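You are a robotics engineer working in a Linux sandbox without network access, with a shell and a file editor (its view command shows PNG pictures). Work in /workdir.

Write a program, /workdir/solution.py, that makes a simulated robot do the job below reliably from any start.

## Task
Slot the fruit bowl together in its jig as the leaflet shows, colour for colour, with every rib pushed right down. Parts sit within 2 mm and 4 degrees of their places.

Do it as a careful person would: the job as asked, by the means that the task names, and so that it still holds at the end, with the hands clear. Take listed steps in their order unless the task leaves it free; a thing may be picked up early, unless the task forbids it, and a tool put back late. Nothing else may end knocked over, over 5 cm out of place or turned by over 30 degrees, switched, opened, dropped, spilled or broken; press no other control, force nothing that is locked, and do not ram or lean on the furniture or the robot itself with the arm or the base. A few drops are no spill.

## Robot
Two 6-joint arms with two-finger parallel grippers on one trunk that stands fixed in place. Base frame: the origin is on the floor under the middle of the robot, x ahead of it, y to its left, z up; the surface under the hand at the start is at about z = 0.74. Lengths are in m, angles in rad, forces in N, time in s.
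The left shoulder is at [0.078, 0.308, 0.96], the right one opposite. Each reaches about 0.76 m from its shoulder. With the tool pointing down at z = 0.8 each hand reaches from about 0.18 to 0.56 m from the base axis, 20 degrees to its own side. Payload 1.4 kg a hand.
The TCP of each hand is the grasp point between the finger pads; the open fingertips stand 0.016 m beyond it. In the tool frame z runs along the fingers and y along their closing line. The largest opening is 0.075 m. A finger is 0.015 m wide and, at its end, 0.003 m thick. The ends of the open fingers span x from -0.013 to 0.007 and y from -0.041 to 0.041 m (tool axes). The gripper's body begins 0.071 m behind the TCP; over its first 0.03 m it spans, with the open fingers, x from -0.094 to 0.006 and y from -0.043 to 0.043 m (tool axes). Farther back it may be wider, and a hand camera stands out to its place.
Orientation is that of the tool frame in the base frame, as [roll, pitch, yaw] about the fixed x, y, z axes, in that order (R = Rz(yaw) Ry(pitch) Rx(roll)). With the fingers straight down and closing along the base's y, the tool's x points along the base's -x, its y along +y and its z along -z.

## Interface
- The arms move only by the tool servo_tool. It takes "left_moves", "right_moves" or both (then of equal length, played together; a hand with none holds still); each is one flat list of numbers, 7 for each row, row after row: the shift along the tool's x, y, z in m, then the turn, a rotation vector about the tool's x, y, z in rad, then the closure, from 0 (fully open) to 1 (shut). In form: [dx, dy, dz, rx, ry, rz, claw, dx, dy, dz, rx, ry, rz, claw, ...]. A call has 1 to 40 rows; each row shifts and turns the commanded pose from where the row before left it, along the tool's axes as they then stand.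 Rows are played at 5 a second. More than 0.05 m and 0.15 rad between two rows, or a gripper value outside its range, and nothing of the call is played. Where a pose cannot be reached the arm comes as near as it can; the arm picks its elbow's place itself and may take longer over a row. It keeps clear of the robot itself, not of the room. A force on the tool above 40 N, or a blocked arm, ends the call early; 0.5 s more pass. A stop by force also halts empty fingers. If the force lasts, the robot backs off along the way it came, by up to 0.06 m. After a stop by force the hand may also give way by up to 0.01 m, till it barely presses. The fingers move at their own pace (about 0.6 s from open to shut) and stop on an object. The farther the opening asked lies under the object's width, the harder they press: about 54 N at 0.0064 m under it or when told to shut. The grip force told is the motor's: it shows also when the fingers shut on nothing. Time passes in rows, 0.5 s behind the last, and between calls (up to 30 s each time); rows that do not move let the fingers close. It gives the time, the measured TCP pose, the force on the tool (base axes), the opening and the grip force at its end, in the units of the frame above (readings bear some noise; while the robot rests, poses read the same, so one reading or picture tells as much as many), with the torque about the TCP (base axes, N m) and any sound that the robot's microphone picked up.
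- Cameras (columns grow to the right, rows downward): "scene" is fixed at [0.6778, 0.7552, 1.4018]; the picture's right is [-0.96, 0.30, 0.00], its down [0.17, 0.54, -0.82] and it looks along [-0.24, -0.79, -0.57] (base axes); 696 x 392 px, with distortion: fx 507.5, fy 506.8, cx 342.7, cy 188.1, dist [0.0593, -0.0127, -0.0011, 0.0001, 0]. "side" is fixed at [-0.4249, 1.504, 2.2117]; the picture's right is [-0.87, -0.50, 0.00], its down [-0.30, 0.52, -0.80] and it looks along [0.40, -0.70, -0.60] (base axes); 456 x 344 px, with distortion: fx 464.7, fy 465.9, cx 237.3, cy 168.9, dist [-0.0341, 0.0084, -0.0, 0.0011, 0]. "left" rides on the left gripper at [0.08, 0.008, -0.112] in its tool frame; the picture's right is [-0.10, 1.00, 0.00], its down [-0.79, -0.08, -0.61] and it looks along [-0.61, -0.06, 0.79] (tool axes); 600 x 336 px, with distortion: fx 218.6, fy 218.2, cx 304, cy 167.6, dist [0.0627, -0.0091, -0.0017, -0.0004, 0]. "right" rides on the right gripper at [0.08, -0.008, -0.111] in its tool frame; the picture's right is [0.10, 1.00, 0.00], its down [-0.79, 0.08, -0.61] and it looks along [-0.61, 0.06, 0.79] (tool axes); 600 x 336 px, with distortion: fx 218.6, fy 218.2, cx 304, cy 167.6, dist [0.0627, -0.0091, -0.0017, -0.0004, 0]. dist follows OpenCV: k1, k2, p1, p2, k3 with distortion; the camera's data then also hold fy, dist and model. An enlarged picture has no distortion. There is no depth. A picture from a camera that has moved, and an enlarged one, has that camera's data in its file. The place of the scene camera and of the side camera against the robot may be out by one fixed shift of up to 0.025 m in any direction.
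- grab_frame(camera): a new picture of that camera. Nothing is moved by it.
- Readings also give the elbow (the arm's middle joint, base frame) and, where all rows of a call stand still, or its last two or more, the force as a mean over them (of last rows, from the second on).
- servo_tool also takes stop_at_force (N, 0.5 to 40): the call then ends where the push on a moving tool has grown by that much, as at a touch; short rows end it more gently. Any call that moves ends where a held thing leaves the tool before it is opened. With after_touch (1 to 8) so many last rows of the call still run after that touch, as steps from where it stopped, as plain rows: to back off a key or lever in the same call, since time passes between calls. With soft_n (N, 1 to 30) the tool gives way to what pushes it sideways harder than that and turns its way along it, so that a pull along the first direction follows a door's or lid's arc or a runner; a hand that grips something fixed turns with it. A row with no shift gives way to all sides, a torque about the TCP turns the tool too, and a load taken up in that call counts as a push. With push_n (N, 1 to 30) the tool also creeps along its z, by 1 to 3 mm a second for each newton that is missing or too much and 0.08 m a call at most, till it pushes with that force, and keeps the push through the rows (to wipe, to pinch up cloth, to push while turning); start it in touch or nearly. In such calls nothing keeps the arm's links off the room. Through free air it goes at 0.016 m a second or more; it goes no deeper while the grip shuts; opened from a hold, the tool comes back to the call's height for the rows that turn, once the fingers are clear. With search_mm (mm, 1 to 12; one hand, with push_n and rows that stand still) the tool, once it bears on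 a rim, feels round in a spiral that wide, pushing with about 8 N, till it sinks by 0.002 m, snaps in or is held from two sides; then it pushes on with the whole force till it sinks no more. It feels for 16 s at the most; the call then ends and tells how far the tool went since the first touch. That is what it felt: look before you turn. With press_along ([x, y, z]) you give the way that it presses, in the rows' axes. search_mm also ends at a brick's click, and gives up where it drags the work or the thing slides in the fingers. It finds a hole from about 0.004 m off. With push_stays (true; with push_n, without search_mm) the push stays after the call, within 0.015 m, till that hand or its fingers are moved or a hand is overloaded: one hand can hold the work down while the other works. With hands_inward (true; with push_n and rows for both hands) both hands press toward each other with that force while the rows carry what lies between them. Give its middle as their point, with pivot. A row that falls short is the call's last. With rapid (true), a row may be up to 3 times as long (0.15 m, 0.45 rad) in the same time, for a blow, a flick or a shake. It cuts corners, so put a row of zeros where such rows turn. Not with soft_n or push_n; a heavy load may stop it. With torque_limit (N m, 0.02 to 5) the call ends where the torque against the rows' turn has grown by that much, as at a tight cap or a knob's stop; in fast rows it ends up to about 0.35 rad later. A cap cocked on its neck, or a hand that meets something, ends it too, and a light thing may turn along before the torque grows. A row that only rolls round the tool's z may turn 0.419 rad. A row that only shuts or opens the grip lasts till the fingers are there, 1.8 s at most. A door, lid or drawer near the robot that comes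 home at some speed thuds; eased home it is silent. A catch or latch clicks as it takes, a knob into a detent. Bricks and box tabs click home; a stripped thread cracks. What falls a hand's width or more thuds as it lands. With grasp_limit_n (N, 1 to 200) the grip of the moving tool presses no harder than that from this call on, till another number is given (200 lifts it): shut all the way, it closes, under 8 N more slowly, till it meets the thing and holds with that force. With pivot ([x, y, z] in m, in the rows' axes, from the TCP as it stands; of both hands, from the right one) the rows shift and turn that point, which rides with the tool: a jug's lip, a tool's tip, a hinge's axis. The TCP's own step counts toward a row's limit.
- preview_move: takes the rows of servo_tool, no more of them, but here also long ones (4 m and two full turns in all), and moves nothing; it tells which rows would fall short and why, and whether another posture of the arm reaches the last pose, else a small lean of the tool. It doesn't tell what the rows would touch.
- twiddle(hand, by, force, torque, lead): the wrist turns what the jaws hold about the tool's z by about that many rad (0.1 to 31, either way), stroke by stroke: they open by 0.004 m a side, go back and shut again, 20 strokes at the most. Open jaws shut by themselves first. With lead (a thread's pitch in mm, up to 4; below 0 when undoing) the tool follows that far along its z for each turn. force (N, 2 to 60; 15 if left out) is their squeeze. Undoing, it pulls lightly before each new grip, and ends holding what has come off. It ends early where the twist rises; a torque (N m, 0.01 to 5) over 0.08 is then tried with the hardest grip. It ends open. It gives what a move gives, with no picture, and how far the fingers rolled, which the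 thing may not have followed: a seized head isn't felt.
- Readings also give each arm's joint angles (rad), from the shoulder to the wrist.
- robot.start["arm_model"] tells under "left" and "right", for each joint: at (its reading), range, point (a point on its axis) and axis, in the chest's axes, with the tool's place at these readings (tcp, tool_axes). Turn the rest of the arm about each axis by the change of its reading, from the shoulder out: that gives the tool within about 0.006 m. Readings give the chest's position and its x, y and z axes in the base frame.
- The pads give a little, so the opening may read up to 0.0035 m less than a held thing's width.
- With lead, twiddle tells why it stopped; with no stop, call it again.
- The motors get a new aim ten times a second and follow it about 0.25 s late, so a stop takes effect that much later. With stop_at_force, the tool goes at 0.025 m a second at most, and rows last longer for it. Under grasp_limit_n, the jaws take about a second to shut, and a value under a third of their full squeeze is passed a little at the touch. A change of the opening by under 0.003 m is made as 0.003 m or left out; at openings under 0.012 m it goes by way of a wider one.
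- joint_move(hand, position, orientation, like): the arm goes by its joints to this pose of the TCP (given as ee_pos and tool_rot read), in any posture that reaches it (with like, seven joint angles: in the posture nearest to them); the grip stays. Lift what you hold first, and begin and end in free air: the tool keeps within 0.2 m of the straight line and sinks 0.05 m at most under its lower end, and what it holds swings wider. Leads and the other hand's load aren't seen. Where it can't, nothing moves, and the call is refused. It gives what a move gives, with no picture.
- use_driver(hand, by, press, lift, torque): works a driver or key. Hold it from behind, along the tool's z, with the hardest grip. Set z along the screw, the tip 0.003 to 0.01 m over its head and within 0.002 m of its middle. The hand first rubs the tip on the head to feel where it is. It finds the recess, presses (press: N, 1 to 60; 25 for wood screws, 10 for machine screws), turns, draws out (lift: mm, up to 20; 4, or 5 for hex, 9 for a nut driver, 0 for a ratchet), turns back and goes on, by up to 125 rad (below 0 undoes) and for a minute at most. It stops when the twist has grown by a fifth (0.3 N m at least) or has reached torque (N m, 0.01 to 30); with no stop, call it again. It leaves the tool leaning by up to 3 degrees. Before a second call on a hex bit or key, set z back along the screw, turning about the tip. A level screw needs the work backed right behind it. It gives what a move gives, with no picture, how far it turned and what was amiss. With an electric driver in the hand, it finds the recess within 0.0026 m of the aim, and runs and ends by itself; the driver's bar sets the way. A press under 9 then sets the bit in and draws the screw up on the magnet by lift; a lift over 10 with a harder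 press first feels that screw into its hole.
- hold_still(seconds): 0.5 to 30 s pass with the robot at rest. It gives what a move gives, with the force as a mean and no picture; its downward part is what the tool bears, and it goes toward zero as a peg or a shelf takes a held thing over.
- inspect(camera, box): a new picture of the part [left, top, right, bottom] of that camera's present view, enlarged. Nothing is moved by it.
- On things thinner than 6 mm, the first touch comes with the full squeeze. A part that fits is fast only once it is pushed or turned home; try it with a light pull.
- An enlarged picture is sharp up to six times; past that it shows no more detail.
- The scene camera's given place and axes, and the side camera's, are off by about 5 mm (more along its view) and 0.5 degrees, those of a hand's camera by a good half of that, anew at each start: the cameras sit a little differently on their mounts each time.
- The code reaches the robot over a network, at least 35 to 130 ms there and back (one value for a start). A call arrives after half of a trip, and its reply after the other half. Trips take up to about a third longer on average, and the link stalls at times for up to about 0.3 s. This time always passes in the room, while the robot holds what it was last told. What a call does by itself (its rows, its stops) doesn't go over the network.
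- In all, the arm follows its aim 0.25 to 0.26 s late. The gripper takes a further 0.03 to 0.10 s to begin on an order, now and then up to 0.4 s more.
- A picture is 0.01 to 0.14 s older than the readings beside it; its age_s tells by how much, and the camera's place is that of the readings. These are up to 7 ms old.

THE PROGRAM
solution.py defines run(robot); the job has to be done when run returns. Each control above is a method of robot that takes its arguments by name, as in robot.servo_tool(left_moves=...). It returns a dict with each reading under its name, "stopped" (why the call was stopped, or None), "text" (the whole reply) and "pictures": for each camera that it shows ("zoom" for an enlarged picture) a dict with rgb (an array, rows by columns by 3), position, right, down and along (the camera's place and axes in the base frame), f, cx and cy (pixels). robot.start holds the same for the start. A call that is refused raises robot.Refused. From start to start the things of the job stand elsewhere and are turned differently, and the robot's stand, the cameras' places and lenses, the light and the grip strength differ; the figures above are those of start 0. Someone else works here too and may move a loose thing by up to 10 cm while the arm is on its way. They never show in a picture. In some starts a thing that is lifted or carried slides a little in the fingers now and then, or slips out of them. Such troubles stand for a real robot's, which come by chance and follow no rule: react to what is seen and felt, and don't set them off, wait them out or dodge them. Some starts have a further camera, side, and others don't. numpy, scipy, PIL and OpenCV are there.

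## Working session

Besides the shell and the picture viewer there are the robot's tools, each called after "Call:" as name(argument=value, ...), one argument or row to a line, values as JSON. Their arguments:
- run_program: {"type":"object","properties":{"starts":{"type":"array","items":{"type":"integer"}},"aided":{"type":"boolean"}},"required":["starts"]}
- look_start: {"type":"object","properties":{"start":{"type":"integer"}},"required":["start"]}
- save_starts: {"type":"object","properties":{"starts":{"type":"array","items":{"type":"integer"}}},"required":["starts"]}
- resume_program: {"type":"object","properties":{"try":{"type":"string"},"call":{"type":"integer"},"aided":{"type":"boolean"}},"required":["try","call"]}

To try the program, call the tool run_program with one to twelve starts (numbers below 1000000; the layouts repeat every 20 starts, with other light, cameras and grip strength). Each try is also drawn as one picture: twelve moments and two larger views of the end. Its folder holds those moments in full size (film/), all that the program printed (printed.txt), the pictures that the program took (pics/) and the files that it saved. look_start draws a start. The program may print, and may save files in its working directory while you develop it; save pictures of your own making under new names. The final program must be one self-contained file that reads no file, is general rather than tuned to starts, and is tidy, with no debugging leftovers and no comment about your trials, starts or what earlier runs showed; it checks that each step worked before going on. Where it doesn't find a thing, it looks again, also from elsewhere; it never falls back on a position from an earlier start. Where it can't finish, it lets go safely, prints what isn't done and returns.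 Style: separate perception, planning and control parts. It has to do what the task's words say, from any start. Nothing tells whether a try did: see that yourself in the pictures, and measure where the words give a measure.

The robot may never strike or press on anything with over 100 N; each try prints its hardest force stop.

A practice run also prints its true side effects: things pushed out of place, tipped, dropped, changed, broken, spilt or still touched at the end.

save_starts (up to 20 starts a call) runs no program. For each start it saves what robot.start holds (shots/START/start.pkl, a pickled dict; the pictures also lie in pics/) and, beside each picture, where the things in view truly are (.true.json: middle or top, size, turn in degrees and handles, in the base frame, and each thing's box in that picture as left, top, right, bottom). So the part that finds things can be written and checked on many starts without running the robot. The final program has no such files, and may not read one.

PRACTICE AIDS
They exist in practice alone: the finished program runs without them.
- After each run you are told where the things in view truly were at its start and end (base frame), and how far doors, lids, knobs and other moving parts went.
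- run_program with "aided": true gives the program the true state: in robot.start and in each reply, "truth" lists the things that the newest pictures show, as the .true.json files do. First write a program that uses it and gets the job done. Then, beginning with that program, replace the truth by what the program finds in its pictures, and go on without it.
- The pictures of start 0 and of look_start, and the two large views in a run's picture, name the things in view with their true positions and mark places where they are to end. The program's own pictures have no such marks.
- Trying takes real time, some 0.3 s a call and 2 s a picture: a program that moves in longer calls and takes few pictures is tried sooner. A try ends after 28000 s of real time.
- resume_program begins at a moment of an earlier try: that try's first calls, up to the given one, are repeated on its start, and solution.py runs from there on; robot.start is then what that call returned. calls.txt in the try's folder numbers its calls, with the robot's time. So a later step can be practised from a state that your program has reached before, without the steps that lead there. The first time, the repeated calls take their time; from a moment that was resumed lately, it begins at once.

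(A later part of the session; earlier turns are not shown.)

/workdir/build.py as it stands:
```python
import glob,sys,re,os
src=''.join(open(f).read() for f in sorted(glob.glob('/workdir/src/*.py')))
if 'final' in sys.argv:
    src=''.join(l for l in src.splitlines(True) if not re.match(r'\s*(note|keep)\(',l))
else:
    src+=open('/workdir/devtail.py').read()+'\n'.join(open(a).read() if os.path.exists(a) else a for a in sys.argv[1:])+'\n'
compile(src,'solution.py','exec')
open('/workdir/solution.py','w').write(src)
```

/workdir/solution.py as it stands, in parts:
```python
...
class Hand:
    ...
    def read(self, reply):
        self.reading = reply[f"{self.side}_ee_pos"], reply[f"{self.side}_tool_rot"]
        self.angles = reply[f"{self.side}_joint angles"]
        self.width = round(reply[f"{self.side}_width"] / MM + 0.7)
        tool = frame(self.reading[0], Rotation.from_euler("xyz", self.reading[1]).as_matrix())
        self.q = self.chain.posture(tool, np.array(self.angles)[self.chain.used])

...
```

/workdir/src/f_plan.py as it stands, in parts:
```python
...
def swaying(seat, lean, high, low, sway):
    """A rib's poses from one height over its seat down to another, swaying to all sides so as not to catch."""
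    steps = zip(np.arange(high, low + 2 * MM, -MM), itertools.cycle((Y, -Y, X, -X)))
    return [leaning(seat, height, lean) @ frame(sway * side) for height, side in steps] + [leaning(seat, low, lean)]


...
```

View /tmp/s.png

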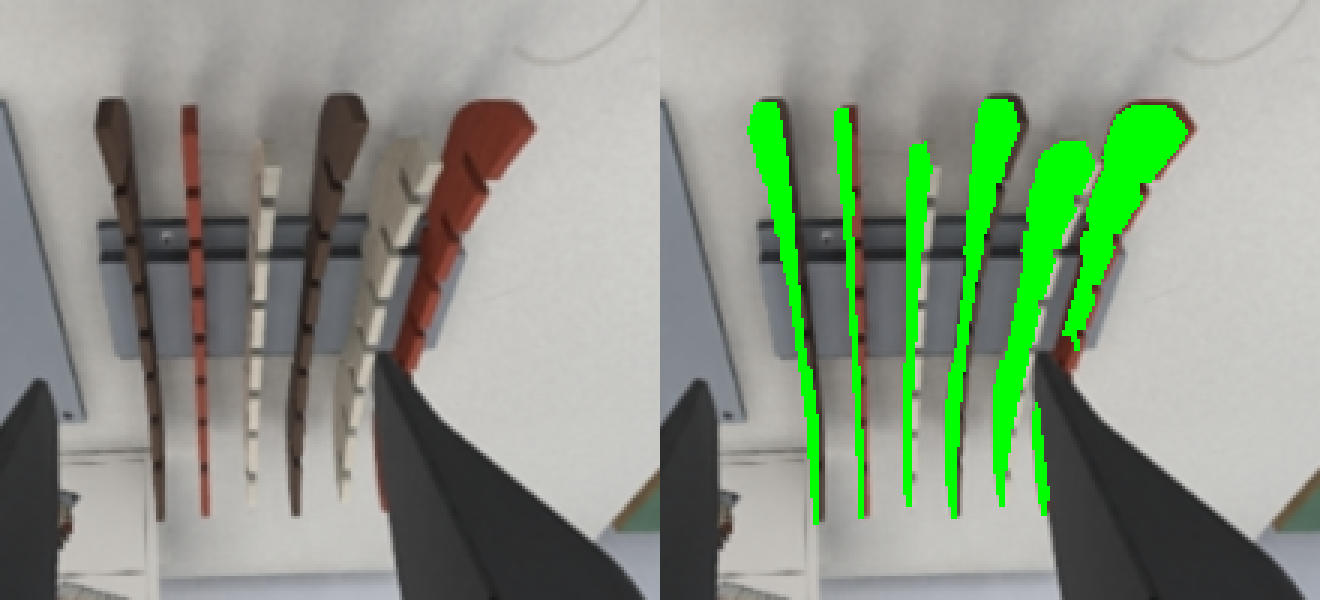

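```bash
cd /workdir && sed -i 's/steps = zip(np.arange(high, low + 2 \* MM, -MM)/steps = zip(np.arange(high, low, -MM)/' src/f_plan.py && cat exp/drop.py && df -h /workdir | tail -1 && du -sh runs
```

```text
# development: lets go of ribs on purpose while they are carried
_DROP=dict(p=0.3,seen=set(),rng=None,due=None)
_follow=Arm.follow
def _drop_follow(self,postures,speed=25,free=True):
    D=_DROP
    if D['rng'] is None: D['rng']=np.random.default_rng(int(abs(self.robot.start['left_ee_pos'][0])*1e6+abs(self.robot.start['right_ft_force'][0])*1e3))
    rng=D['rng']
    if self.rib and id(self.rib) not in D['seen']:
        D['seen'].add(id(self.rib));D['due']=(id(self.rib),rng.integers(1,3)) if rng.random()<D['p'] else None
    if self.rib and D['due'] and D['due'][0]==id(self.rib) and speed==25:
        left=D['due'][1]-1;D['due']=(D['due'][0],left)
        if left==0 or rng.random()<0.6:
            D['due']=None
            _follow(self,postures[:max(1,int(len(postures)*rng.uniform(0.05,1.0)))],speed,free)
            note('INJECT DROP',self.rib.pattern.name,self.rib.pose[:3,3]/MM)
            for claw in (0.8,0.8,1.0): self.robot.servo_tool(**{f'{self.side}_moves':[0,0,0,0,0,0,claw]*2})
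            self.play([self.aim]*2)
            note('rib stayed')
    return _follow(self,postures,speed,free)
Arm.follow=_drop_follow
/dev/vda        252G  7.4G   74G  10% /
5.9G	runs
```

```bash
cd /workdir && sed -i 's/p=0.3/p=0.2/' exp/drop.py && python3 build.py exp/drop.py && python3 -c "import solution"
```

```text
(no output)
```

Call:
run_program(
  starts=[180,181,182,183,184,185,186,187,188,189,191,193],
)

```text
start 180: the program ran to its end; ended at 1744 s after 1060 calls; force stops 0; side effects: none; picture: runs/026_start180/film.png
truly, at the start (base frame, m): long maple rib middle [0.558, 0.203, 0.785], turned -6.0 degrees; long padauk rib middle [0.568, 0.298, 0.785], turned -6.0 degrees; long walnut rib middle [0.551, 0.139, 0.785], turned -6.0 degrees; long walnut rib middle [0.561, 0.235, 0.785], turned -6.0 degrees; long padauk rib middle [0.555, 0.171, 0.785], turned -6.0 degrees; long maple rib middle [0.565, 0.267, 0.785], turned -6.0 degrees; short maple rib middle [0.499, -0.356, 0.785], turned -6.0 degrees; short oak rib middle [0.509, -0.26, 0.784], turned -6.0 degrees; short padauk rib middle [0.493, -0.42, 0.784], turned -6.0 degrees; short walnut rib middle [0.506, -0.292, 0.784], turned -6.0 degrees; short padauk rib middle [0.513, -0.229, 0.784], turned -6.0 degrees; short oak rib middle [0.496, -0.388, 0.784], turned -6.0 degrees; short maple rib middle [0.503, -0.324, 0.785], turned -6.0 degrees
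truly, at the end (base frame, m): long maple rib middle [0.616, -0.053, 0.785], turned -96.0 degrees; long padauk rib middle [0.481, -0.039, 0.785], turned 84.0 degrees; long walnut rib middle [0.515, -0.043, 0.785], turned -96.0 degrees; long walnut rib middle [0.549, -0.046, 0.785], turned -96.0 degrees; long padauk rib middle [0.583, -0.05, 0.785], turned -96.0 degrees; long maple rib middle [0.447, -0.036, 0.785], turned -96.0 degrees; short maple rib middle [0.521, -0.146, 0.785], turned -6.0 degrees; short oak rib middle [0.539, 0.023, 0.784], turned -6.0 degrees; short padauk rib middle [0.528, -0.079, 0.784], turned -6.0 degrees; short walnut rib middle [0.532, -0.045, 0.784], turned -6.0 degrees; short padauk rib middle [0.535, -0.011, 0.784], turned -6.0 degrees; short oak rib middle [0.525, -0.113, 0.784], turned -6.0 degrees; short maple rib middle [0.542, 0.057, 0.785], turned 174.0 degrees
Trying again: the long walnut rib slipped out of the left hand.
Trying again: the long padauk rib slipped out of the left hand.
Trying again: the left hand missed the long padauk rib.
Trying again: no hold on the long padauk rib led to its seat.
Trying again: the long maple rib slipped out of the left hand.
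Trying again: the long maple rib slipped out of the left hand.
Trying again: the short maple rib does not go into its slots.
Trying again: the short maple rib does not go into its slots.
Trying again: the short maple rib slid in the right hand.
The bowl is together, with every rib right down.

start 181: the program ran to its end; ended at 1340 s after 965 calls; force stops 0; side effects: none; picture: runs/026_start181/film.png
truly, at the start (base frame, m): long maple rib middle [0.558, 0.153, 0.785], turned -6.0 degrees; long padauk rib middle [0.568, 0.248, 0.785], turned -6.0 degrees; long walnut rib middle [0.551, 0.089, 0.785], turned -6.0 degrees; long walnut rib middle [0.561, 0.185, 0.785], turned -6.0 degrees; long padauk rib middle [0.555, 0.121, 0.785], turned -6.0 degrees; long maple rib middle [0.565, 0.217, 0.785], turned -6.0 degrees; short maple rib middle [0.499, -0.406, 0.785], turned -6.0 degrees; short oak rib middle [0.509, -0.31, 0.784], turned -6.0 degrees; short padauk rib middle [0.493, -0.47, 0.784], turned -6.0 degrees; short walnut rib middle [0.506, -0.342, 0.784], turned -6.0 degrees; short padauk rib middle [0.513, -0.279, 0.784], turned -6.0 degrees; short oak rib middle [0.496, -0.438, 0.784], turned -6.0 degrees; short maple rib middle [0.503, -0.374, 0.785], turned -6.0 degrees
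truly, at the end (base frame, m): long maple rib middle [0.616, -0.103, 0.785], turned -96.0 degrees; long padauk rib middle [0.481, -0.089, 0.785], turned -96.0 degrees; long walnut rib middle [0.549, -0.096, 0.785], turned 84.0 degrees; long walnut rib middle [0.515, -0.093, 0.785], turned -96.0 degrees; long padauk rib middle [0.583, -0.1, 0.785], turned -96.0 degrees; long maple rib middle [0.447, -0.086, 0.785], turned -96.0 degrees; short maple rib middle [0.521, -0.196, 0.785], turned -6.0 degrees; short oak rib middle [0.539, -0.027, 0.784], turned -6.0 degrees; short padauk rib middle [0.528, -0.128, 0.784], turned -6.0 degrees; short walnut rib middle [0.532, -0.095, 0.784], turned -6.0 degrees; short padauk rib middle [0.535, -0.061, 0.784], turned -6.0 degrees; short oak rib middle [0.525, -0.162, 0.784], turned -6.0 degrees; short maple rib middle [0.543, 0.007, 0.785], turned 174.0 degrees
Trying again: the long padauk rib slipped out of the left hand.
Trying again: the long padauk rib slid in the right hand.
Trying again: the long maple rib is not right down.
Trying again: the short maple rib slipped out of the right hand.
Trying again: the short maple rib slid in the right hand.
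The bowl is together, with every rib right down.

start 182: the program ran to its end; ended at 2725 s after 1455 calls; force stops 0; side effects: none; picture: runs/026_start182/film.png
truly, at the start (base frame, m): long maple rib middle [0.558, 0.203, 0.785], turned -6.0 degrees; long padauk rib middle [0.568, 0.298, 0.785], turned -6.0 degrees; long walnut rib middle [0.551, 0.139, 0.785], turned -6.0 degrees; long walnut rib middle [0.561, 0.235, 0.785], turned -6.0 degrees; long padauk rib middle [0.555, 0.171, 0.785], turned -6.0 degrees; long maple rib middle [0.565, 0.267, 0.785], turned -6.0 degrees; short maple rib middle [0.499, -0.356, 0.785], turned -6.0 degrees; short oak rib middle [0.509, -0.26, 0.784], turned -6.0 degrees; short padauk rib middle [0.493, -0.42, 0.784], turned -6.0 degrees; short walnut rib middle [0.506, -0.292, 0.784], turned -6.0 degrees; short padauk rib middle [0.513, -0.229, 0.784], turned -6.0 degrees; short oak rib middle [0.496, -0.388, 0.784], turned -6.0 degrees; short maple rib middle [0.503, -0.324, 0.785], turned -6.0 degrees
truly, at the end (base frame, m): long maple rib middle [0.616, -0.054, 0.785], turned -96.0 degrees; long padauk rib middle [0.481, -0.04, 0.785], turned -96.0 degrees; long walnut rib middle [0.515, -0.043, 0.785], turned -96.0 degrees; long walnut rib middle [0.549, -0.047, 0.785], turned -96.0 degrees; long padauk rib middle [0.583, -0.05, 0.785], turned -96.0 degrees; long maple rib middle [0.447, -0.036, 0.785], turned -96.0 degrees; short maple rib middle [0.522, -0.146, 0.785], turned 174.0 degrees; short oak rib middle [0.539, 0.023, 0.784], turned -6.0 degrees; short padauk rib middle [0.528, -0.078, 0.784], turned -6.0 degrees; short walnut rib middle [0.537, -0.169, 0.752], turned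 -1.0 degrees; short padauk rib middle [0.535, -0.011, 0.784], turned -6.0 degrees; short oak rib middle [0.525, -0.112, 0.784], turned -6.0 degrees; short maple rib middle [0.542, 0.057, 0.785], turned 174.0 degrees
Trying again: the long padauk rib slid in the left hand.
Trying again: the short walnut rib slipped out of the right hand.
Trying again: the short walnut rib can't be taken hold of.
Trying again: the short walnut rib can't be taken hold of.
Trying again: the short walnut rib can't be taken hold of.
Trying again: the short walnut rib can't be taken hold of.
Trying again: the short walnut rib can't be taken hold of.
Trying again: the short maple rib slipped out of the right hand.
Trying again: the short walnut rib can't be taken hold of.
Trying again: the short maple rib slipped out of the left hand.
Trying again: the short walnut rib can't be taken hold of.
Trying again: the short walnut rib can't be taken hold of.
Trying again: the short walnut rib can't be taken hold of.
Trying again: the short walnut rib can't be taken hold of.
Trying again: the short walnut rib can't be taken hold of.
Trying again: the short walnut rib can't be taken hold of.
Trying again: the short walnut rib can't be taken hold of.
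Trying again: the short walnut rib can't be taken hold of.
Trying again: the short walnut rib can't be taken hold of.
Trying again: the short walnut rib can't be taken hold of.
Trying again: the short walnut rib can't be taken hold of.
Trying again: the short walnut rib can't be taken hold of.
Trying again: the short walnut rib can't be taken hold of.
Trying again: the short walnut rib can't be taken hold of.
Trying again: the short walnut rib can't be taken hold of.
The bowl is not finished: the short walnut rib can't be taken hold of. 12 of its 13 ribs are set in.

start 183: the program ran to its end; ended at 1344 s after 949 calls; force stops 0; side effects: none; picture: runs/026_start183/film.png
truly, at the start (base frame, m): long maple rib middle [0.558, 0.203, 0.785], turned -6.0 degrees; long padauk rib middle [0.568, 0.298, 0.785], turned -6.0 degrees; long walnut rib middle [0.551, 0.139, 0.785], turned -6.0 degrees; long walnut rib middle [0.561, 0.235, 0.785], turned -6.0 degrees; long padauk rib middle [0.555, 0.171, 0.785], turned -6.0 degrees; long maple rib middle [0.565, 0.267, 0.785], turned -6.0 degrees; short maple rib middle [0.499, -0.356, 0.785], turned -6.0 degrees; short oak rib middle [0.509, -0.26, 0.784], turned -6.0 degrees; short padauk rib middle [0.493, -0.42, 0.784], turned -6.0 degrees; short walnut rib middle [0.506, -0.292, 0.784], turned -6.0 degrees; short padauk rib middle [0.513, -0.229, 0.784], turned -6.0 degrees; short oak rib middle [0.496, -0.388, 0.784], turned -6.0 degrees; short maple rib middle [0.503, -0.324, 0.785], turned -6.0 degrees
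truly, at the end (base frame, m): long maple rib middle [0.616, -0.053, 0.785], turned -96.0 degrees; long padauk rib middle [0.481, -0.039, 0.785], turned -96.0 degrees; long walnut rib middle [0.549, -0.046, 0.785], turned 84.0 degrees; long walnut rib middle [0.515, -0.043, 0.785], turned -96.0 degrees; long padauk rib middle [0.583, -0.05, 0.785], turned -96.0 degrees; long maple rib middle [0.447, -0.035, 0.785], turned -96.0 degrees; short maple rib middle [0.542, 0.057, 0.785], turned 174.0 degrees; short oak rib middle [0.539, 0.023, 0.784], turned -6.0 degrees; short padauk rib middle [0.528, -0.078, 0.784], turned -6.0 degrees; short walnut rib middle [0.532, -0.045, 0.784], turned -6.0 degrees; short padauk rib middle [0.535, -0.011, 0.784], turned -6.0 degrees; short oak rib middle [0.525, -0.112, 0.784], turned -6.0 degrees; short maple rib middle [0.521, -0.146, 0.785], turned -6.0 degrees
Trying again: the long walnut rib slipped out of the left hand.
Trying again: the long maple rib slipped out of the left hand.
Trying again: the long maple rib slipped out of the right hand.
Trying again: the short maple rib slipped out of the right hand.
The bowl is together, with every rib right down.

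start 184: the program ran to its end; ended at 970 s after 762 calls; force stops 0; side effects: none; picture: runs/026_start184/film.png
truly, at the start (base frame, m): long maple rib middle [0.558, 0.203, 0.785], turned -6.0 degrees; long padauk rib middle [0.568, 0.298, 0.785], turned -6.0 degrees; long walnut rib middle [0.551, 0.139, 0.785], turned -6.0 degrees; long walnut rib middle [0.561, 0.235, 0.785], turned -6.0 degrees; long padauk rib middle [0.555, 0.171, 0.785], turned -6.0 degrees; long maple rib middle [0.565, 0.267, 0.785], turned -6.0 degrees; short maple rib middle [0.499, -0.356, 0.785], turned -6.0 degrees; short oak rib middle [0.509, -0.26, 0.784], turned -6.0 degrees; short padauk rib middle [0.493, -0.42, 0.784], turned -6.0 degrees; short walnut rib middle [0.506, -0.292, 0.784], turned -6.0 degrees; short padauk rib middle [0.513, -0.229, 0.784], turned -6.0 degrees; short oak rib middle [0.496, -0.388, 0.784], turned -6.0 degrees; short maple rib middle [0.503, -0.324, 0.785], turned -6.0 degrees
truly, at the end (base frame, m): long maple rib middle [0.617, -0.053, 0.785], turned -96.0 degrees; long padauk rib middle [0.481, -0.04, 0.785], turned -96.0 degrees; long walnut rib middle [0.515, -0.043, 0.785], turned -96.0 degrees; long walnut rib middle [0.549, -0.046, 0.785], turned -96.0 degrees; long padauk rib middle [0.583, -0.05, 0.785], turned -96.0 degrees; long maple rib middle [0.447, -0.036, 0.785], turned -96.0 degrees; short maple rib middle [0.542, 0.057, 0.785], turned 174.0 degrees; short oak rib middle [0.539, 0.023, 0.784], turned -6.0 degrees; short padauk rib middle [0.528, -0.078, 0.784], turned -6.0 degrees; short walnut rib middle [0.532, -0.045, 0.784], turned -6.0 degrees; short padauk rib middle [0.535, -0.011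, 0.784], turned -6.0 degrees; short oak rib middle [0.525, -0.112, 0.784], turned -6.0 degrees; short maple rib middle [0.521, -0.146, 0.785], turned -6.0 degrees
Trying again: the short oak rib slipped out of the right hand.
The bowl is together, with every rib right down.

start 185: the program ran to its end; ended at 1069 s after 819 calls; force stops 0; side effects: none; picture: runs/026_start185/film.png
truly, at the start (base frame, m): long maple rib middle [0.558, 0.203, 0.785], turned -6.0 degrees; long padauk rib middle [0.568, 0.298, 0.785], turned -6.0 degrees; long walnut rib middle [0.551, 0.139, 0.785], turned -6.0 degrees; long walnut rib middle [0.561, 0.235, 0.785], turned -6.0 degrees; long padauk rib middle [0.555, 0.171, 0.785], turned -6.0 degrees; long maple rib middle [0.565, 0.267, 0.785], turned -6.0 degrees; short maple rib middle [0.499, -0.356, 0.785], turned -6.0 degrees; short oak rib middle [0.509, -0.26, 0.784], turned -6.0 degrees; short padauk rib middle [0.493, -0.42, 0.784], turned -6.0 degrees; short walnut rib middle [0.506, -0.292, 0.784], turned -6.0 degrees; short padauk rib middle [0.513, -0.229, 0.784], turned -6.0 degrees; short oak rib middle [0.496, -0.388, 0.784], turned -6.0 degrees; short maple rib middle [0.503, -0.324, 0.785], turned -6.0 degrees
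truly, at the end (base frame, m): long maple rib middle [0.616, -0.053, 0.785], turned -96.0 degrees; long padauk rib middle [0.481, -0.039, 0.785], turned -96.0 degrees; long walnut rib middle [0.515, -0.043, 0.785], turned -96.0 degrees; long walnut rib middle [0.549, -0.046, 0.785], turned -96.0 degrees; long padauk rib middle [0.583, -0.05, 0.785], turned -96.0 degrees; long maple rib middle [0.447, -0.036, 0.785], turned -96.0 degrees; short maple rib middle [0.521, -0.146, 0.785], turned -6.0 degrees; short oak rib middle [0.539, 0.023, 0.784], turned -6.0 degrees; short padauk rib middle [0.528, -0.078, 0.784], turned -6.0 degrees; short walnut rib middle [0.532, -0.045, 0.784], turned -6.0 degrees; short padauk rib middle [0.535, -0.011, 0.784], turned -6.0 degrees; short oak rib middle [0.525, -0.112, 0.784], turned -6.0 degrees; short maple rib middle [0.542, 0.057, 0.785], turned 174.0 degrees
Trying again: the short maple rib slipped out of the right hand.
The bowl is together, with every rib right down.

start 186: the program ran to its end; ended at 1326 s after 913 calls; force stops 0; side effects: none; picture: runs/026_start186/film.png
truly, at the start (base frame, m): long maple rib middle [0.558, 0.103, 0.785], turned -6.0 degrees; long padauk rib middle [0.568, 0.198, 0.785], turned -6.0 degrees; long walnut rib middle [0.551, 0.039, 0.785], turned -6.0 degrees; long walnut rib middle [0.561, 0.135, 0.785], turned -6.0 degrees; long padauk rib middle [0.555, 0.071, 0.785], turned -6.0 degrees; long maple rib middle [0.565, 0.167, 0.785], turned -6.0 degrees; short maple rib middle [0.499, -0.456, 0.785], turned -6.0 degrees; short oak rib middle [0.509, -0.36, 0.784], turned -6.0 degrees; short padauk rib middle [0.493, -0.52, 0.784], turned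 -6.0 degrees; short walnut rib middle [0.506, -0.392, 0.784], turned -6.0 degrees; short padauk rib middle [0.513, -0.329, 0.784], turned -6.0 degrees; short oak rib middle [0.496, -0.488, 0.784], turned -6.0 degrees; short maple rib middle [0.503, -0.424, 0.785], turned -6.0 degrees; bow tie middle [0.384, 0.761, 0.748], turned -84.0 degrees
truly, at the end (base frame, m): long maple rib middle [0.616, -0.153, 0.785], turned -96.0 degrees; long padauk rib middle [0.583, -0.15, 0.785], turned -96.0 degrees; long walnut rib middle [0.549, -0.146, 0.785], turned 84.0 degrees; long walnut rib middle [0.515, -0.143, 0.785], turned -96.0 degrees; long padauk rib middle [0.481, -0.139, 0.785], turned -96.0 degrees; long maple rib middle [0.447, -0.136, 0.785], turned -96.0 degrees; short maple rib middle [0.521, -0.246, 0.785], turned -6.0 degrees; short oak rib middle [0.539, -0.077, 0.784], turned -6.0 degrees; short padauk rib middle [0.528, -0.179, 0.784], turned 174.0 degrees; short walnut rib middle [0.532, -0.145, 0.784], turned -6.0 degrees; short padauk rib middle [0.535, -0.111, 0.784], turned -6.0 degrees; short oak rib middle [0.525, -0.212, 0.784], turned -6.0 degrees; short maple rib middle [0.542, -0.043, 0.785], turned -6.0 degrees
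Trying again: the long walnut rib slipped out of the left hand.
Trying again: the long walnut rib slid in the right hand.
Trying again: the long padauk rib slipped out of the left hand.
Trying again: the short walnut rib slipped out of the right hand.
Trying again: the short padauk rib slipped out of the right hand.
Trying again: the short padauk rib slipped out of the right hand.
The bowl is together, with every rib right down.

start 187: the program ran to its end; ended at 2266 s after 1213 calls; force stops 0; side effects: none; picture: runs/026_start187/film.png
truly, at the start (base frame, m): long maple rib middle [0.558, 0.203, 0.785], turned -6.0 degrees; long padauk rib middle [0.568, 0.298, 0.785], turned -6.0 degrees; long walnut rib middle [0.551, 0.139, 0.785], turned -6.0 degrees; long walnut rib middle [0.561, 0.235, 0.785], turned -6.0 degrees; long padauk rib middle [0.555, 0.171, 0.785], turned -6.0 degrees; long maple rib middle [0.565, 0.267, 0.785], turned -6.0 degrees; short maple rib middle [0.499, -0.356, 0.785], turned -6.0 degrees; short oak rib middle [0.509, -0.26, 0.784], turned -6.0 degrees; short padauk rib middle [0.493, -0.42, 0.784], turned -6.0 degrees; short walnut rib middle [0.506, -0.292, 0.784], turned -6.0 degrees; short padauk rib middle [0.513, -0.229, 0.784], turned -6.0 degrees; short oak rib middle [0.496, -0.388, 0.784], turned -6.0 degrees; short maple rib middle [0.503, -0.324, 0.785], turned -6.0 degrees
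truly, at the end (base frame, m): long maple rib middle [0.558, 0.203, 0.785], turned -6.0 degrees; long padauk rib middle [0.481, -0.039, 0.785], turned -96.0 degrees; long walnut rib middle [0.203, 0.11, 0.743], turned -70.0 degrees; long walnut rib middle [0.515, -0.043, 0.785], turned -96.0 degrees; long padauk rib middle [0.582, -0.05, 0.785], turned -96.0 degrees; long maple rib middle [0.565, 0.267, 0.785], turned -6.0 degrees; short maple rib middle [0.499, -0.356, 0.785], turned -6.0 degrees; short oak rib middle [0.509, -0.26, 0.784], turned -6.0 degrees; short padauk rib middle [0.493, -0.42, 0.784], turned -6.0 degrees; short walnut rib middle [0.506, -0.292, 0.784], turned -6.0 degrees; short padauk rib middle [0.513, -0.229, 0.784], turned -6.0 degrees; short oak rib middle [0.496, -0.388, 0.784], turned -6.0 degrees; short maple rib middle [0.503, -0.324, 0.785], turned -6.0 degrees
Trying again: the long walnut rib slipped out of the left hand.
Trying again: the left hand missed the long walnut rib.
Trying again: the long walnut rib slid in the left hand.
Trying again: the long walnut rib has left its seat.
Trying again: the left hand missed the long walnut rib.
Trying again: the left hand missed the long walnut rib.
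Trying again: the long walnut rib is not where it was.
Trying again: the long walnut rib can't be taken hold of.
Trying again: the long padauk rib slipped out of the left hand.
Trying again: the left hand has no free way.
Trying again: the right hand has no free way.
Trying again: the left hand has no free way.
Trying again: the right hand missed the long walnut rib.
Trying again: the long walnut rib can't be taken hold of.
Trying again: the long padauk rib slipped out of the right hand.
Trying again: no hold on the long padauk rib led to its seat.
Trying again: the left hand has no free way.
Trying again: the right hand missed the long walnut rib.
The bowl is not finished: the long walnut rib is not to be found. 3 of its 13 ribs are set in.

start 188: the program ran to its end; ended at 978 s after 494 calls; force stops 0; side effects: bowl long is still touched; picture: runs/026_start188/film.png
truly, at the start (base frame, m): long maple rib middle [0.558, 0.203, 0.785], turned -6.0 degrees; long padauk rib middle [0.568, 0.298, 0.785], turned -6.0 degrees; long walnut rib middle [0.551, 0.139, 0.785], turned -6.0 degrees; long walnut rib middle [0.561, 0.235, 0.785], turned -6.0 degrees; long padauk rib middle [0.555, 0.171, 0.785], turned -6.0 degrees; long maple rib middle [0.565, 0.267, 0.785], turned -6.0 degrees; short maple rib middle [0.499, -0.356, 0.785], turned -6.0 degrees; short oak rib middle [0.509, -0.26, 0.784], turned -6.0 degrees; short padauk rib middle [0.493, -0.42, 0.784], turned -6.0 degrees; short walnut rib middle [0.506, -0.292, 0.784], turned -6.0 degrees; short padauk rib middle [0.513, -0.229, 0.784], turned -6.0 degrees; short oak rib middle [0.496, -0.388, 0.784], turned -6.0 degrees; short maple rib middle [0.503, -0.324, 0.785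], turned -6.0 degrees
truly, at the end (base frame, m): long maple rib middle [0.557, 0.198, 0.785], turned -6.0 degrees; long padauk rib middle [0.563, 0.221, 0.789], turned -7.0 degrees; long walnut rib middle [0.549, -0.047, 0.785], turned -96.0 degrees; long walnut rib middle [0.515, -0.043, 0.785], turned -96.0 degrees; long padauk rib middle [0.555, 0.171, 0.785], turned -7.0 degrees; long maple rib middle [0.575, 0.271, 0.785], turned -6.0 degrees; short maple rib middle [0.499, -0.356, 0.785], turned -6.0 degrees; short oak rib middle [0.509, -0.26, 0.784], turned -6.0 degrees; short padauk rib middle [0.493, -0.42, 0.784], turned -6.0 degrees; short walnut rib middle [0.506, -0.292, 0.784], turned -6.0 degrees; short padauk rib middle [0.513, -0.229, 0.784], turned -6.0 degrees; short oak rib middle [0.496, -0.388, 0.784], turned -6.0 degrees; short maple rib middle [0.503, -0.324, 0.785], turned -6.0 degrees
Trying again: the long walnut rib slipped out of the left hand.
Trying again: the long padauk rib slipped out of the left hand.
Trying again: the left hand missed the long padauk rib.
Trying again: the left hand missed the long padauk rib.
Trying again: the left hand missed the long padauk rib.
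Trying again: the left hand has no free way.
Trying again: the left hand has no free way.
Trying again: the left hand has no free way.
Trying again: the left hand has no free way.
Trying again: the left hand has no free way.
Trying again: the left hand has no free way.
Trying again: the left hand has no free way.
Trying again: the left hand has no free way.
Trying again: the left hand has no free way.
Trying again: the left hand has no free way.
Trying again: the left hand has no free way.
The bowl is not finished: the left hand has no free way. 2 of its 13 ribs are set in.

start 189: the program ran to its end; ended at 1139 s after 877 calls; force stops 0; side effects: none; picture: runs/026_start189/film.png
truly, at the start (base frame, m): long maple rib middle [0.558, 0.203, 0.785], turned -6.0 degrees; long padauk rib middle [0.568, 0.298, 0.785], turned -6.0 degrees; long walnut rib middle [0.551, 0.139, 0.785], turned -6.0 degrees; long walnut rib middle [0.561, 0.235, 0.785], turned -6.0 degrees; long padauk rib middle [0.555, 0.171, 0.785], turned -6.0 degrees; long maple rib middle [0.565, 0.267, 0.785], turned -6.0 degrees; short maple rib middle [0.499, -0.356, 0.785], turned -6.0 degrees; short oak rib middle [0.509, -0.26, 0.784], turned -6.0 degrees; short padauk rib middle [0.493, -0.42, 0.784], turned -6.0 degrees; short walnut rib middle [0.506, -0.292, 0.784], turned -6.0 degrees; short padauk rib middle [0.513, -0.229, 0.784], turned -6.0 degrees; short oak rib middle [0.496, -0.388, 0.784], turned -6.0 degrees; short maple rib middle [0.503, -0.324, 0.785], turned -6.0 degrees
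truly, at the end (base frame, m): long maple rib middle [0.617, -0.053, 0.785], turned -96.0 degrees; long padauk rib middle [0.481, -0.039, 0.785], turned -96.0 degrees; long walnut rib middle [0.549, -0.046, 0.785], turned -96.0 degrees; long walnut rib middle [0.515, -0.043, 0.785], turned -96.0 degrees; long padauk rib middle [0.582, -0.05, 0.785], turned -96.0 degrees; long maple rib middle [0.447, -0.036, 0.785], turned -96.0 degrees; short maple rib middle [0.542, 0.057, 0.785], turned 174.0 degrees; short oak rib middle [0.539, 0.023, 0.784], turned -6.0 degrees; short padauk rib middle [0.528, -0.078, 0.784], turned -6.0 degrees; short walnut rib middle [0.532, -0.045, 0.784], turned -6.0 degrees; short padauk rib middle [0.535, -0.011, 0.784], turned -6.0 degrees; short oak rib middle [0.525, -0.112, 0.784], turned -6.0 degrees; short maple rib middle [0.521, -0.146, 0.785], turned -6.0 degrees
Trying again: the long maple rib slipped out of the left hand.
Trying again: the short oak rib slipped out of the right hand.
The bowl is together, with every rib right down.

start 191: the program ran to its end; ended at 1227 s after 882 calls; force stops 0; side effects: none; picture: runs/026_start191/film.png
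truly, at the start (base frame, m): long maple rib middle [0.558, 0.103, 0.785], turned -6.0 degrees; long padauk rib middle [0.568, 0.198, 0.785], turned -6.0 degrees; long walnut rib middle [0.551, 0.039, 0.785], turned -6.0 degrees; long walnut rib middle [0.561, 0.135, 0.785], turned -6.0 degrees; long padauk rib middle [0.555, 0.071, 0.785], turned -6.0 degrees; long maple rib middle [0.565, 0.167, 0.785], turned -6.0 degrees; short maple rib middle [0.499, -0.456, 0.785], turned -6.0 degrees; short oak rib middle [0.509, -0.36, 0.784], turned -6.0 degrees; short padauk rib middle [0.493, -0.52, 0.784], turned -6.0 degrees; short walnut rib middle [0.506, -0.392, 0.784], turned -6.0 degrees; short padauk rib middle [0.513, -0.329, 0.784], turned -6.0 degrees; short oak rib middle [0.496, -0.488, 0.784], turned -6.0 degrees; short maple rib middle [0.503, -0.424, 0.785], turned -6.0 degrees; bow tie middle [0.384, 0.761, 0.748], turned -84.0 degrees
truly, at the end (base frame, m): long maple rib middle [0.616, -0.153, 0.785], turned 84.0 degrees; long padauk rib middle [0.481, -0.139, 0.785], turned -96.0 degrees; long walnut rib middle [0.515, -0.143, 0.785], turned 84.0 degrees; long walnut rib middle [0.549, -0.146, 0.785], turned -96.0 degrees; long padauk rib middle [0.583, -0.15, 0.785], turned -96.0 degrees; long maple rib middle [0.447, -0.136, 0.785], turned -96.0 degrees; short maple rib middle [0.543, -0.043, 0.785], turned -6.0 degrees; short oak rib middle [0.539, -0.077, 0.784], turned -6.0 degrees; short padauk rib middle [0.528, -0.179, 0.784], turned -6.0 degrees; short walnut rib middle [0.532, -0.145, 0.784], turned 174.0 degrees; short padauk rib middle [0.536, -0.111, 0.784], turned -6.0 degrees; short oak rib middle [0.525, -0.212, 0.784], turned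 174.0 degrees; short maple rib middle [0.521, -0.246, 0.785], turned -6.0 degrees
Trying again: the short walnut rib slipped out of the right hand.
Trying again: the short oak rib slipped out of the right hand.
Trying again: the short maple rib slipped out of the right hand.
Trying again: the right hand missed the short maple rib.
The bowl is together, with every rib right down.

start 193: the program ran to its end; ended at 1337 s after 989 calls; force stops 0; side effects: none; picture: runs/026_start193/film.png
truly, at the start (base frame, m): long maple rib middle [0.558, 0.153, 0.785], turned -6.0 degrees; long padauk rib middle [0.568, 0.248, 0.785], turned -6.0 degrees; long walnut rib middle [0.551, 0.089, 0.785], turned -6.0 degrees; long walnut rib middle [0.561, 0.185, 0.785], turned -6.0 degrees; long padauk rib middle [0.555, 0.121, 0.785], turned -6.0 degrees; long maple rib middle [0.565, 0.217, 0.785], turned -6.0 degrees; short maple rib middle [0.499, -0.406, 0.785], turned -6.0 degrees; short oak rib middle [0.509, -0.31, 0.784], turned -6.0 degrees; short padauk rib middle [0.493, -0.47, 0.784], turned -6.0 degrees; short walnut rib middle [0.506, -0.342, 0.784], turned -6.0 degrees; short padauk rib middle [0.513, -0.279, 0.784], turned -6.0 degrees; short oak rib middle [0.496, -0.438, 0.784], turned -6.0 degrees; short maple rib middle [0.503, -0.374, 0.785], turned -6.0 degrees
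truly, at the end (base frame, m): long maple rib middle [0.616, -0.103, 0.785], turned -96.0 degrees; long padauk rib middle [0.481, -0.09, 0.785], turned -96.0 degrees; long walnut rib middle [0.515, -0.093, 0.785], turned 84.0 degrees; long walnut rib middle [0.549, -0.097, 0.785], turned -96.0 degrees; long padauk rib middle [0.583, -0.1, 0.785], turned -96.0 degrees; long maple rib middle [0.447, -0.086, 0.785], turned -96.0 degrees; short maple rib middle [0.521, -0.196, 0.785], turned -6.0 degrees; short oak rib middle [0.539, -0.027, 0.784], turned -6.0 degrees; short padauk rib middle [0.528, -0.128, 0.784], turned -6.0 degrees; short walnut rib middle [0.532, -0.095, 0.784], turned 174.0 degrees; short padauk rib middle [0.535, -0.061, 0.784], turned -6.0 degrees; short oak rib middle [0.525, -0.162, 0.784], turned -6.0 degrees; short maple rib middle [0.542, 0.006, 0.785], turned -6.0 degrees
Trying again: the long padauk rib slipped out of the right hand.
Trying again: the long maple rib slipped out of the left hand.
Trying again: the short walnut rib slipped out of the right hand.
Trying again: the short maple rib slipped out of the right hand.
The bowl is together, with every rib right down.
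```

```bash
cd /workdir && ls && wc -l src/*.py && cat build.py && python3 build.py final && python3 -c "import ast;ast.parse(open('solution.py').read())" && wc -l solution.py
```

```text
G.json
build.py
calib.py
dev_model.py
devlib.py
devtail.py
drops0.pkl
drops1.pkl
dropsim.py
dv.py
exp
geo.py
kin.py
lg.sh
lib0.py
m1.png
m2.png
montage.py
old
pics
reach.py
rect.py
runs
shots
solution.py
src
src_021
src_025
start0
   131 src/a_head.py
   169 src/b_kit.py
   268 src/c_fit.py
   229 src/d_search.py
   152 src/e_chain.py
   244 src/e_scene.py
   461 src/f_plan.py
   147 src/g_control.py
   452 src/h_job.py
  2253 total
import glob,sys,re,os
src=''.join(open(f).read() for f in sorted(glob.glob('/workdir/src/*.py')))
if 'final' in sys.argv:
    src=''.join(l for l in src.splitlines(True) if not re.match(r'\s*(note|keep)\(',l))
else:
    src+=open('/workdir/devtail.py').read()+'\n'.join(open(a).read() if os.path.exists(a) else a for a in sys.argv[1:])+'\n'
compile(src,'solution.py','exec')
open('/workdir/solution.py','w').write(src)
2217 solution.py
```

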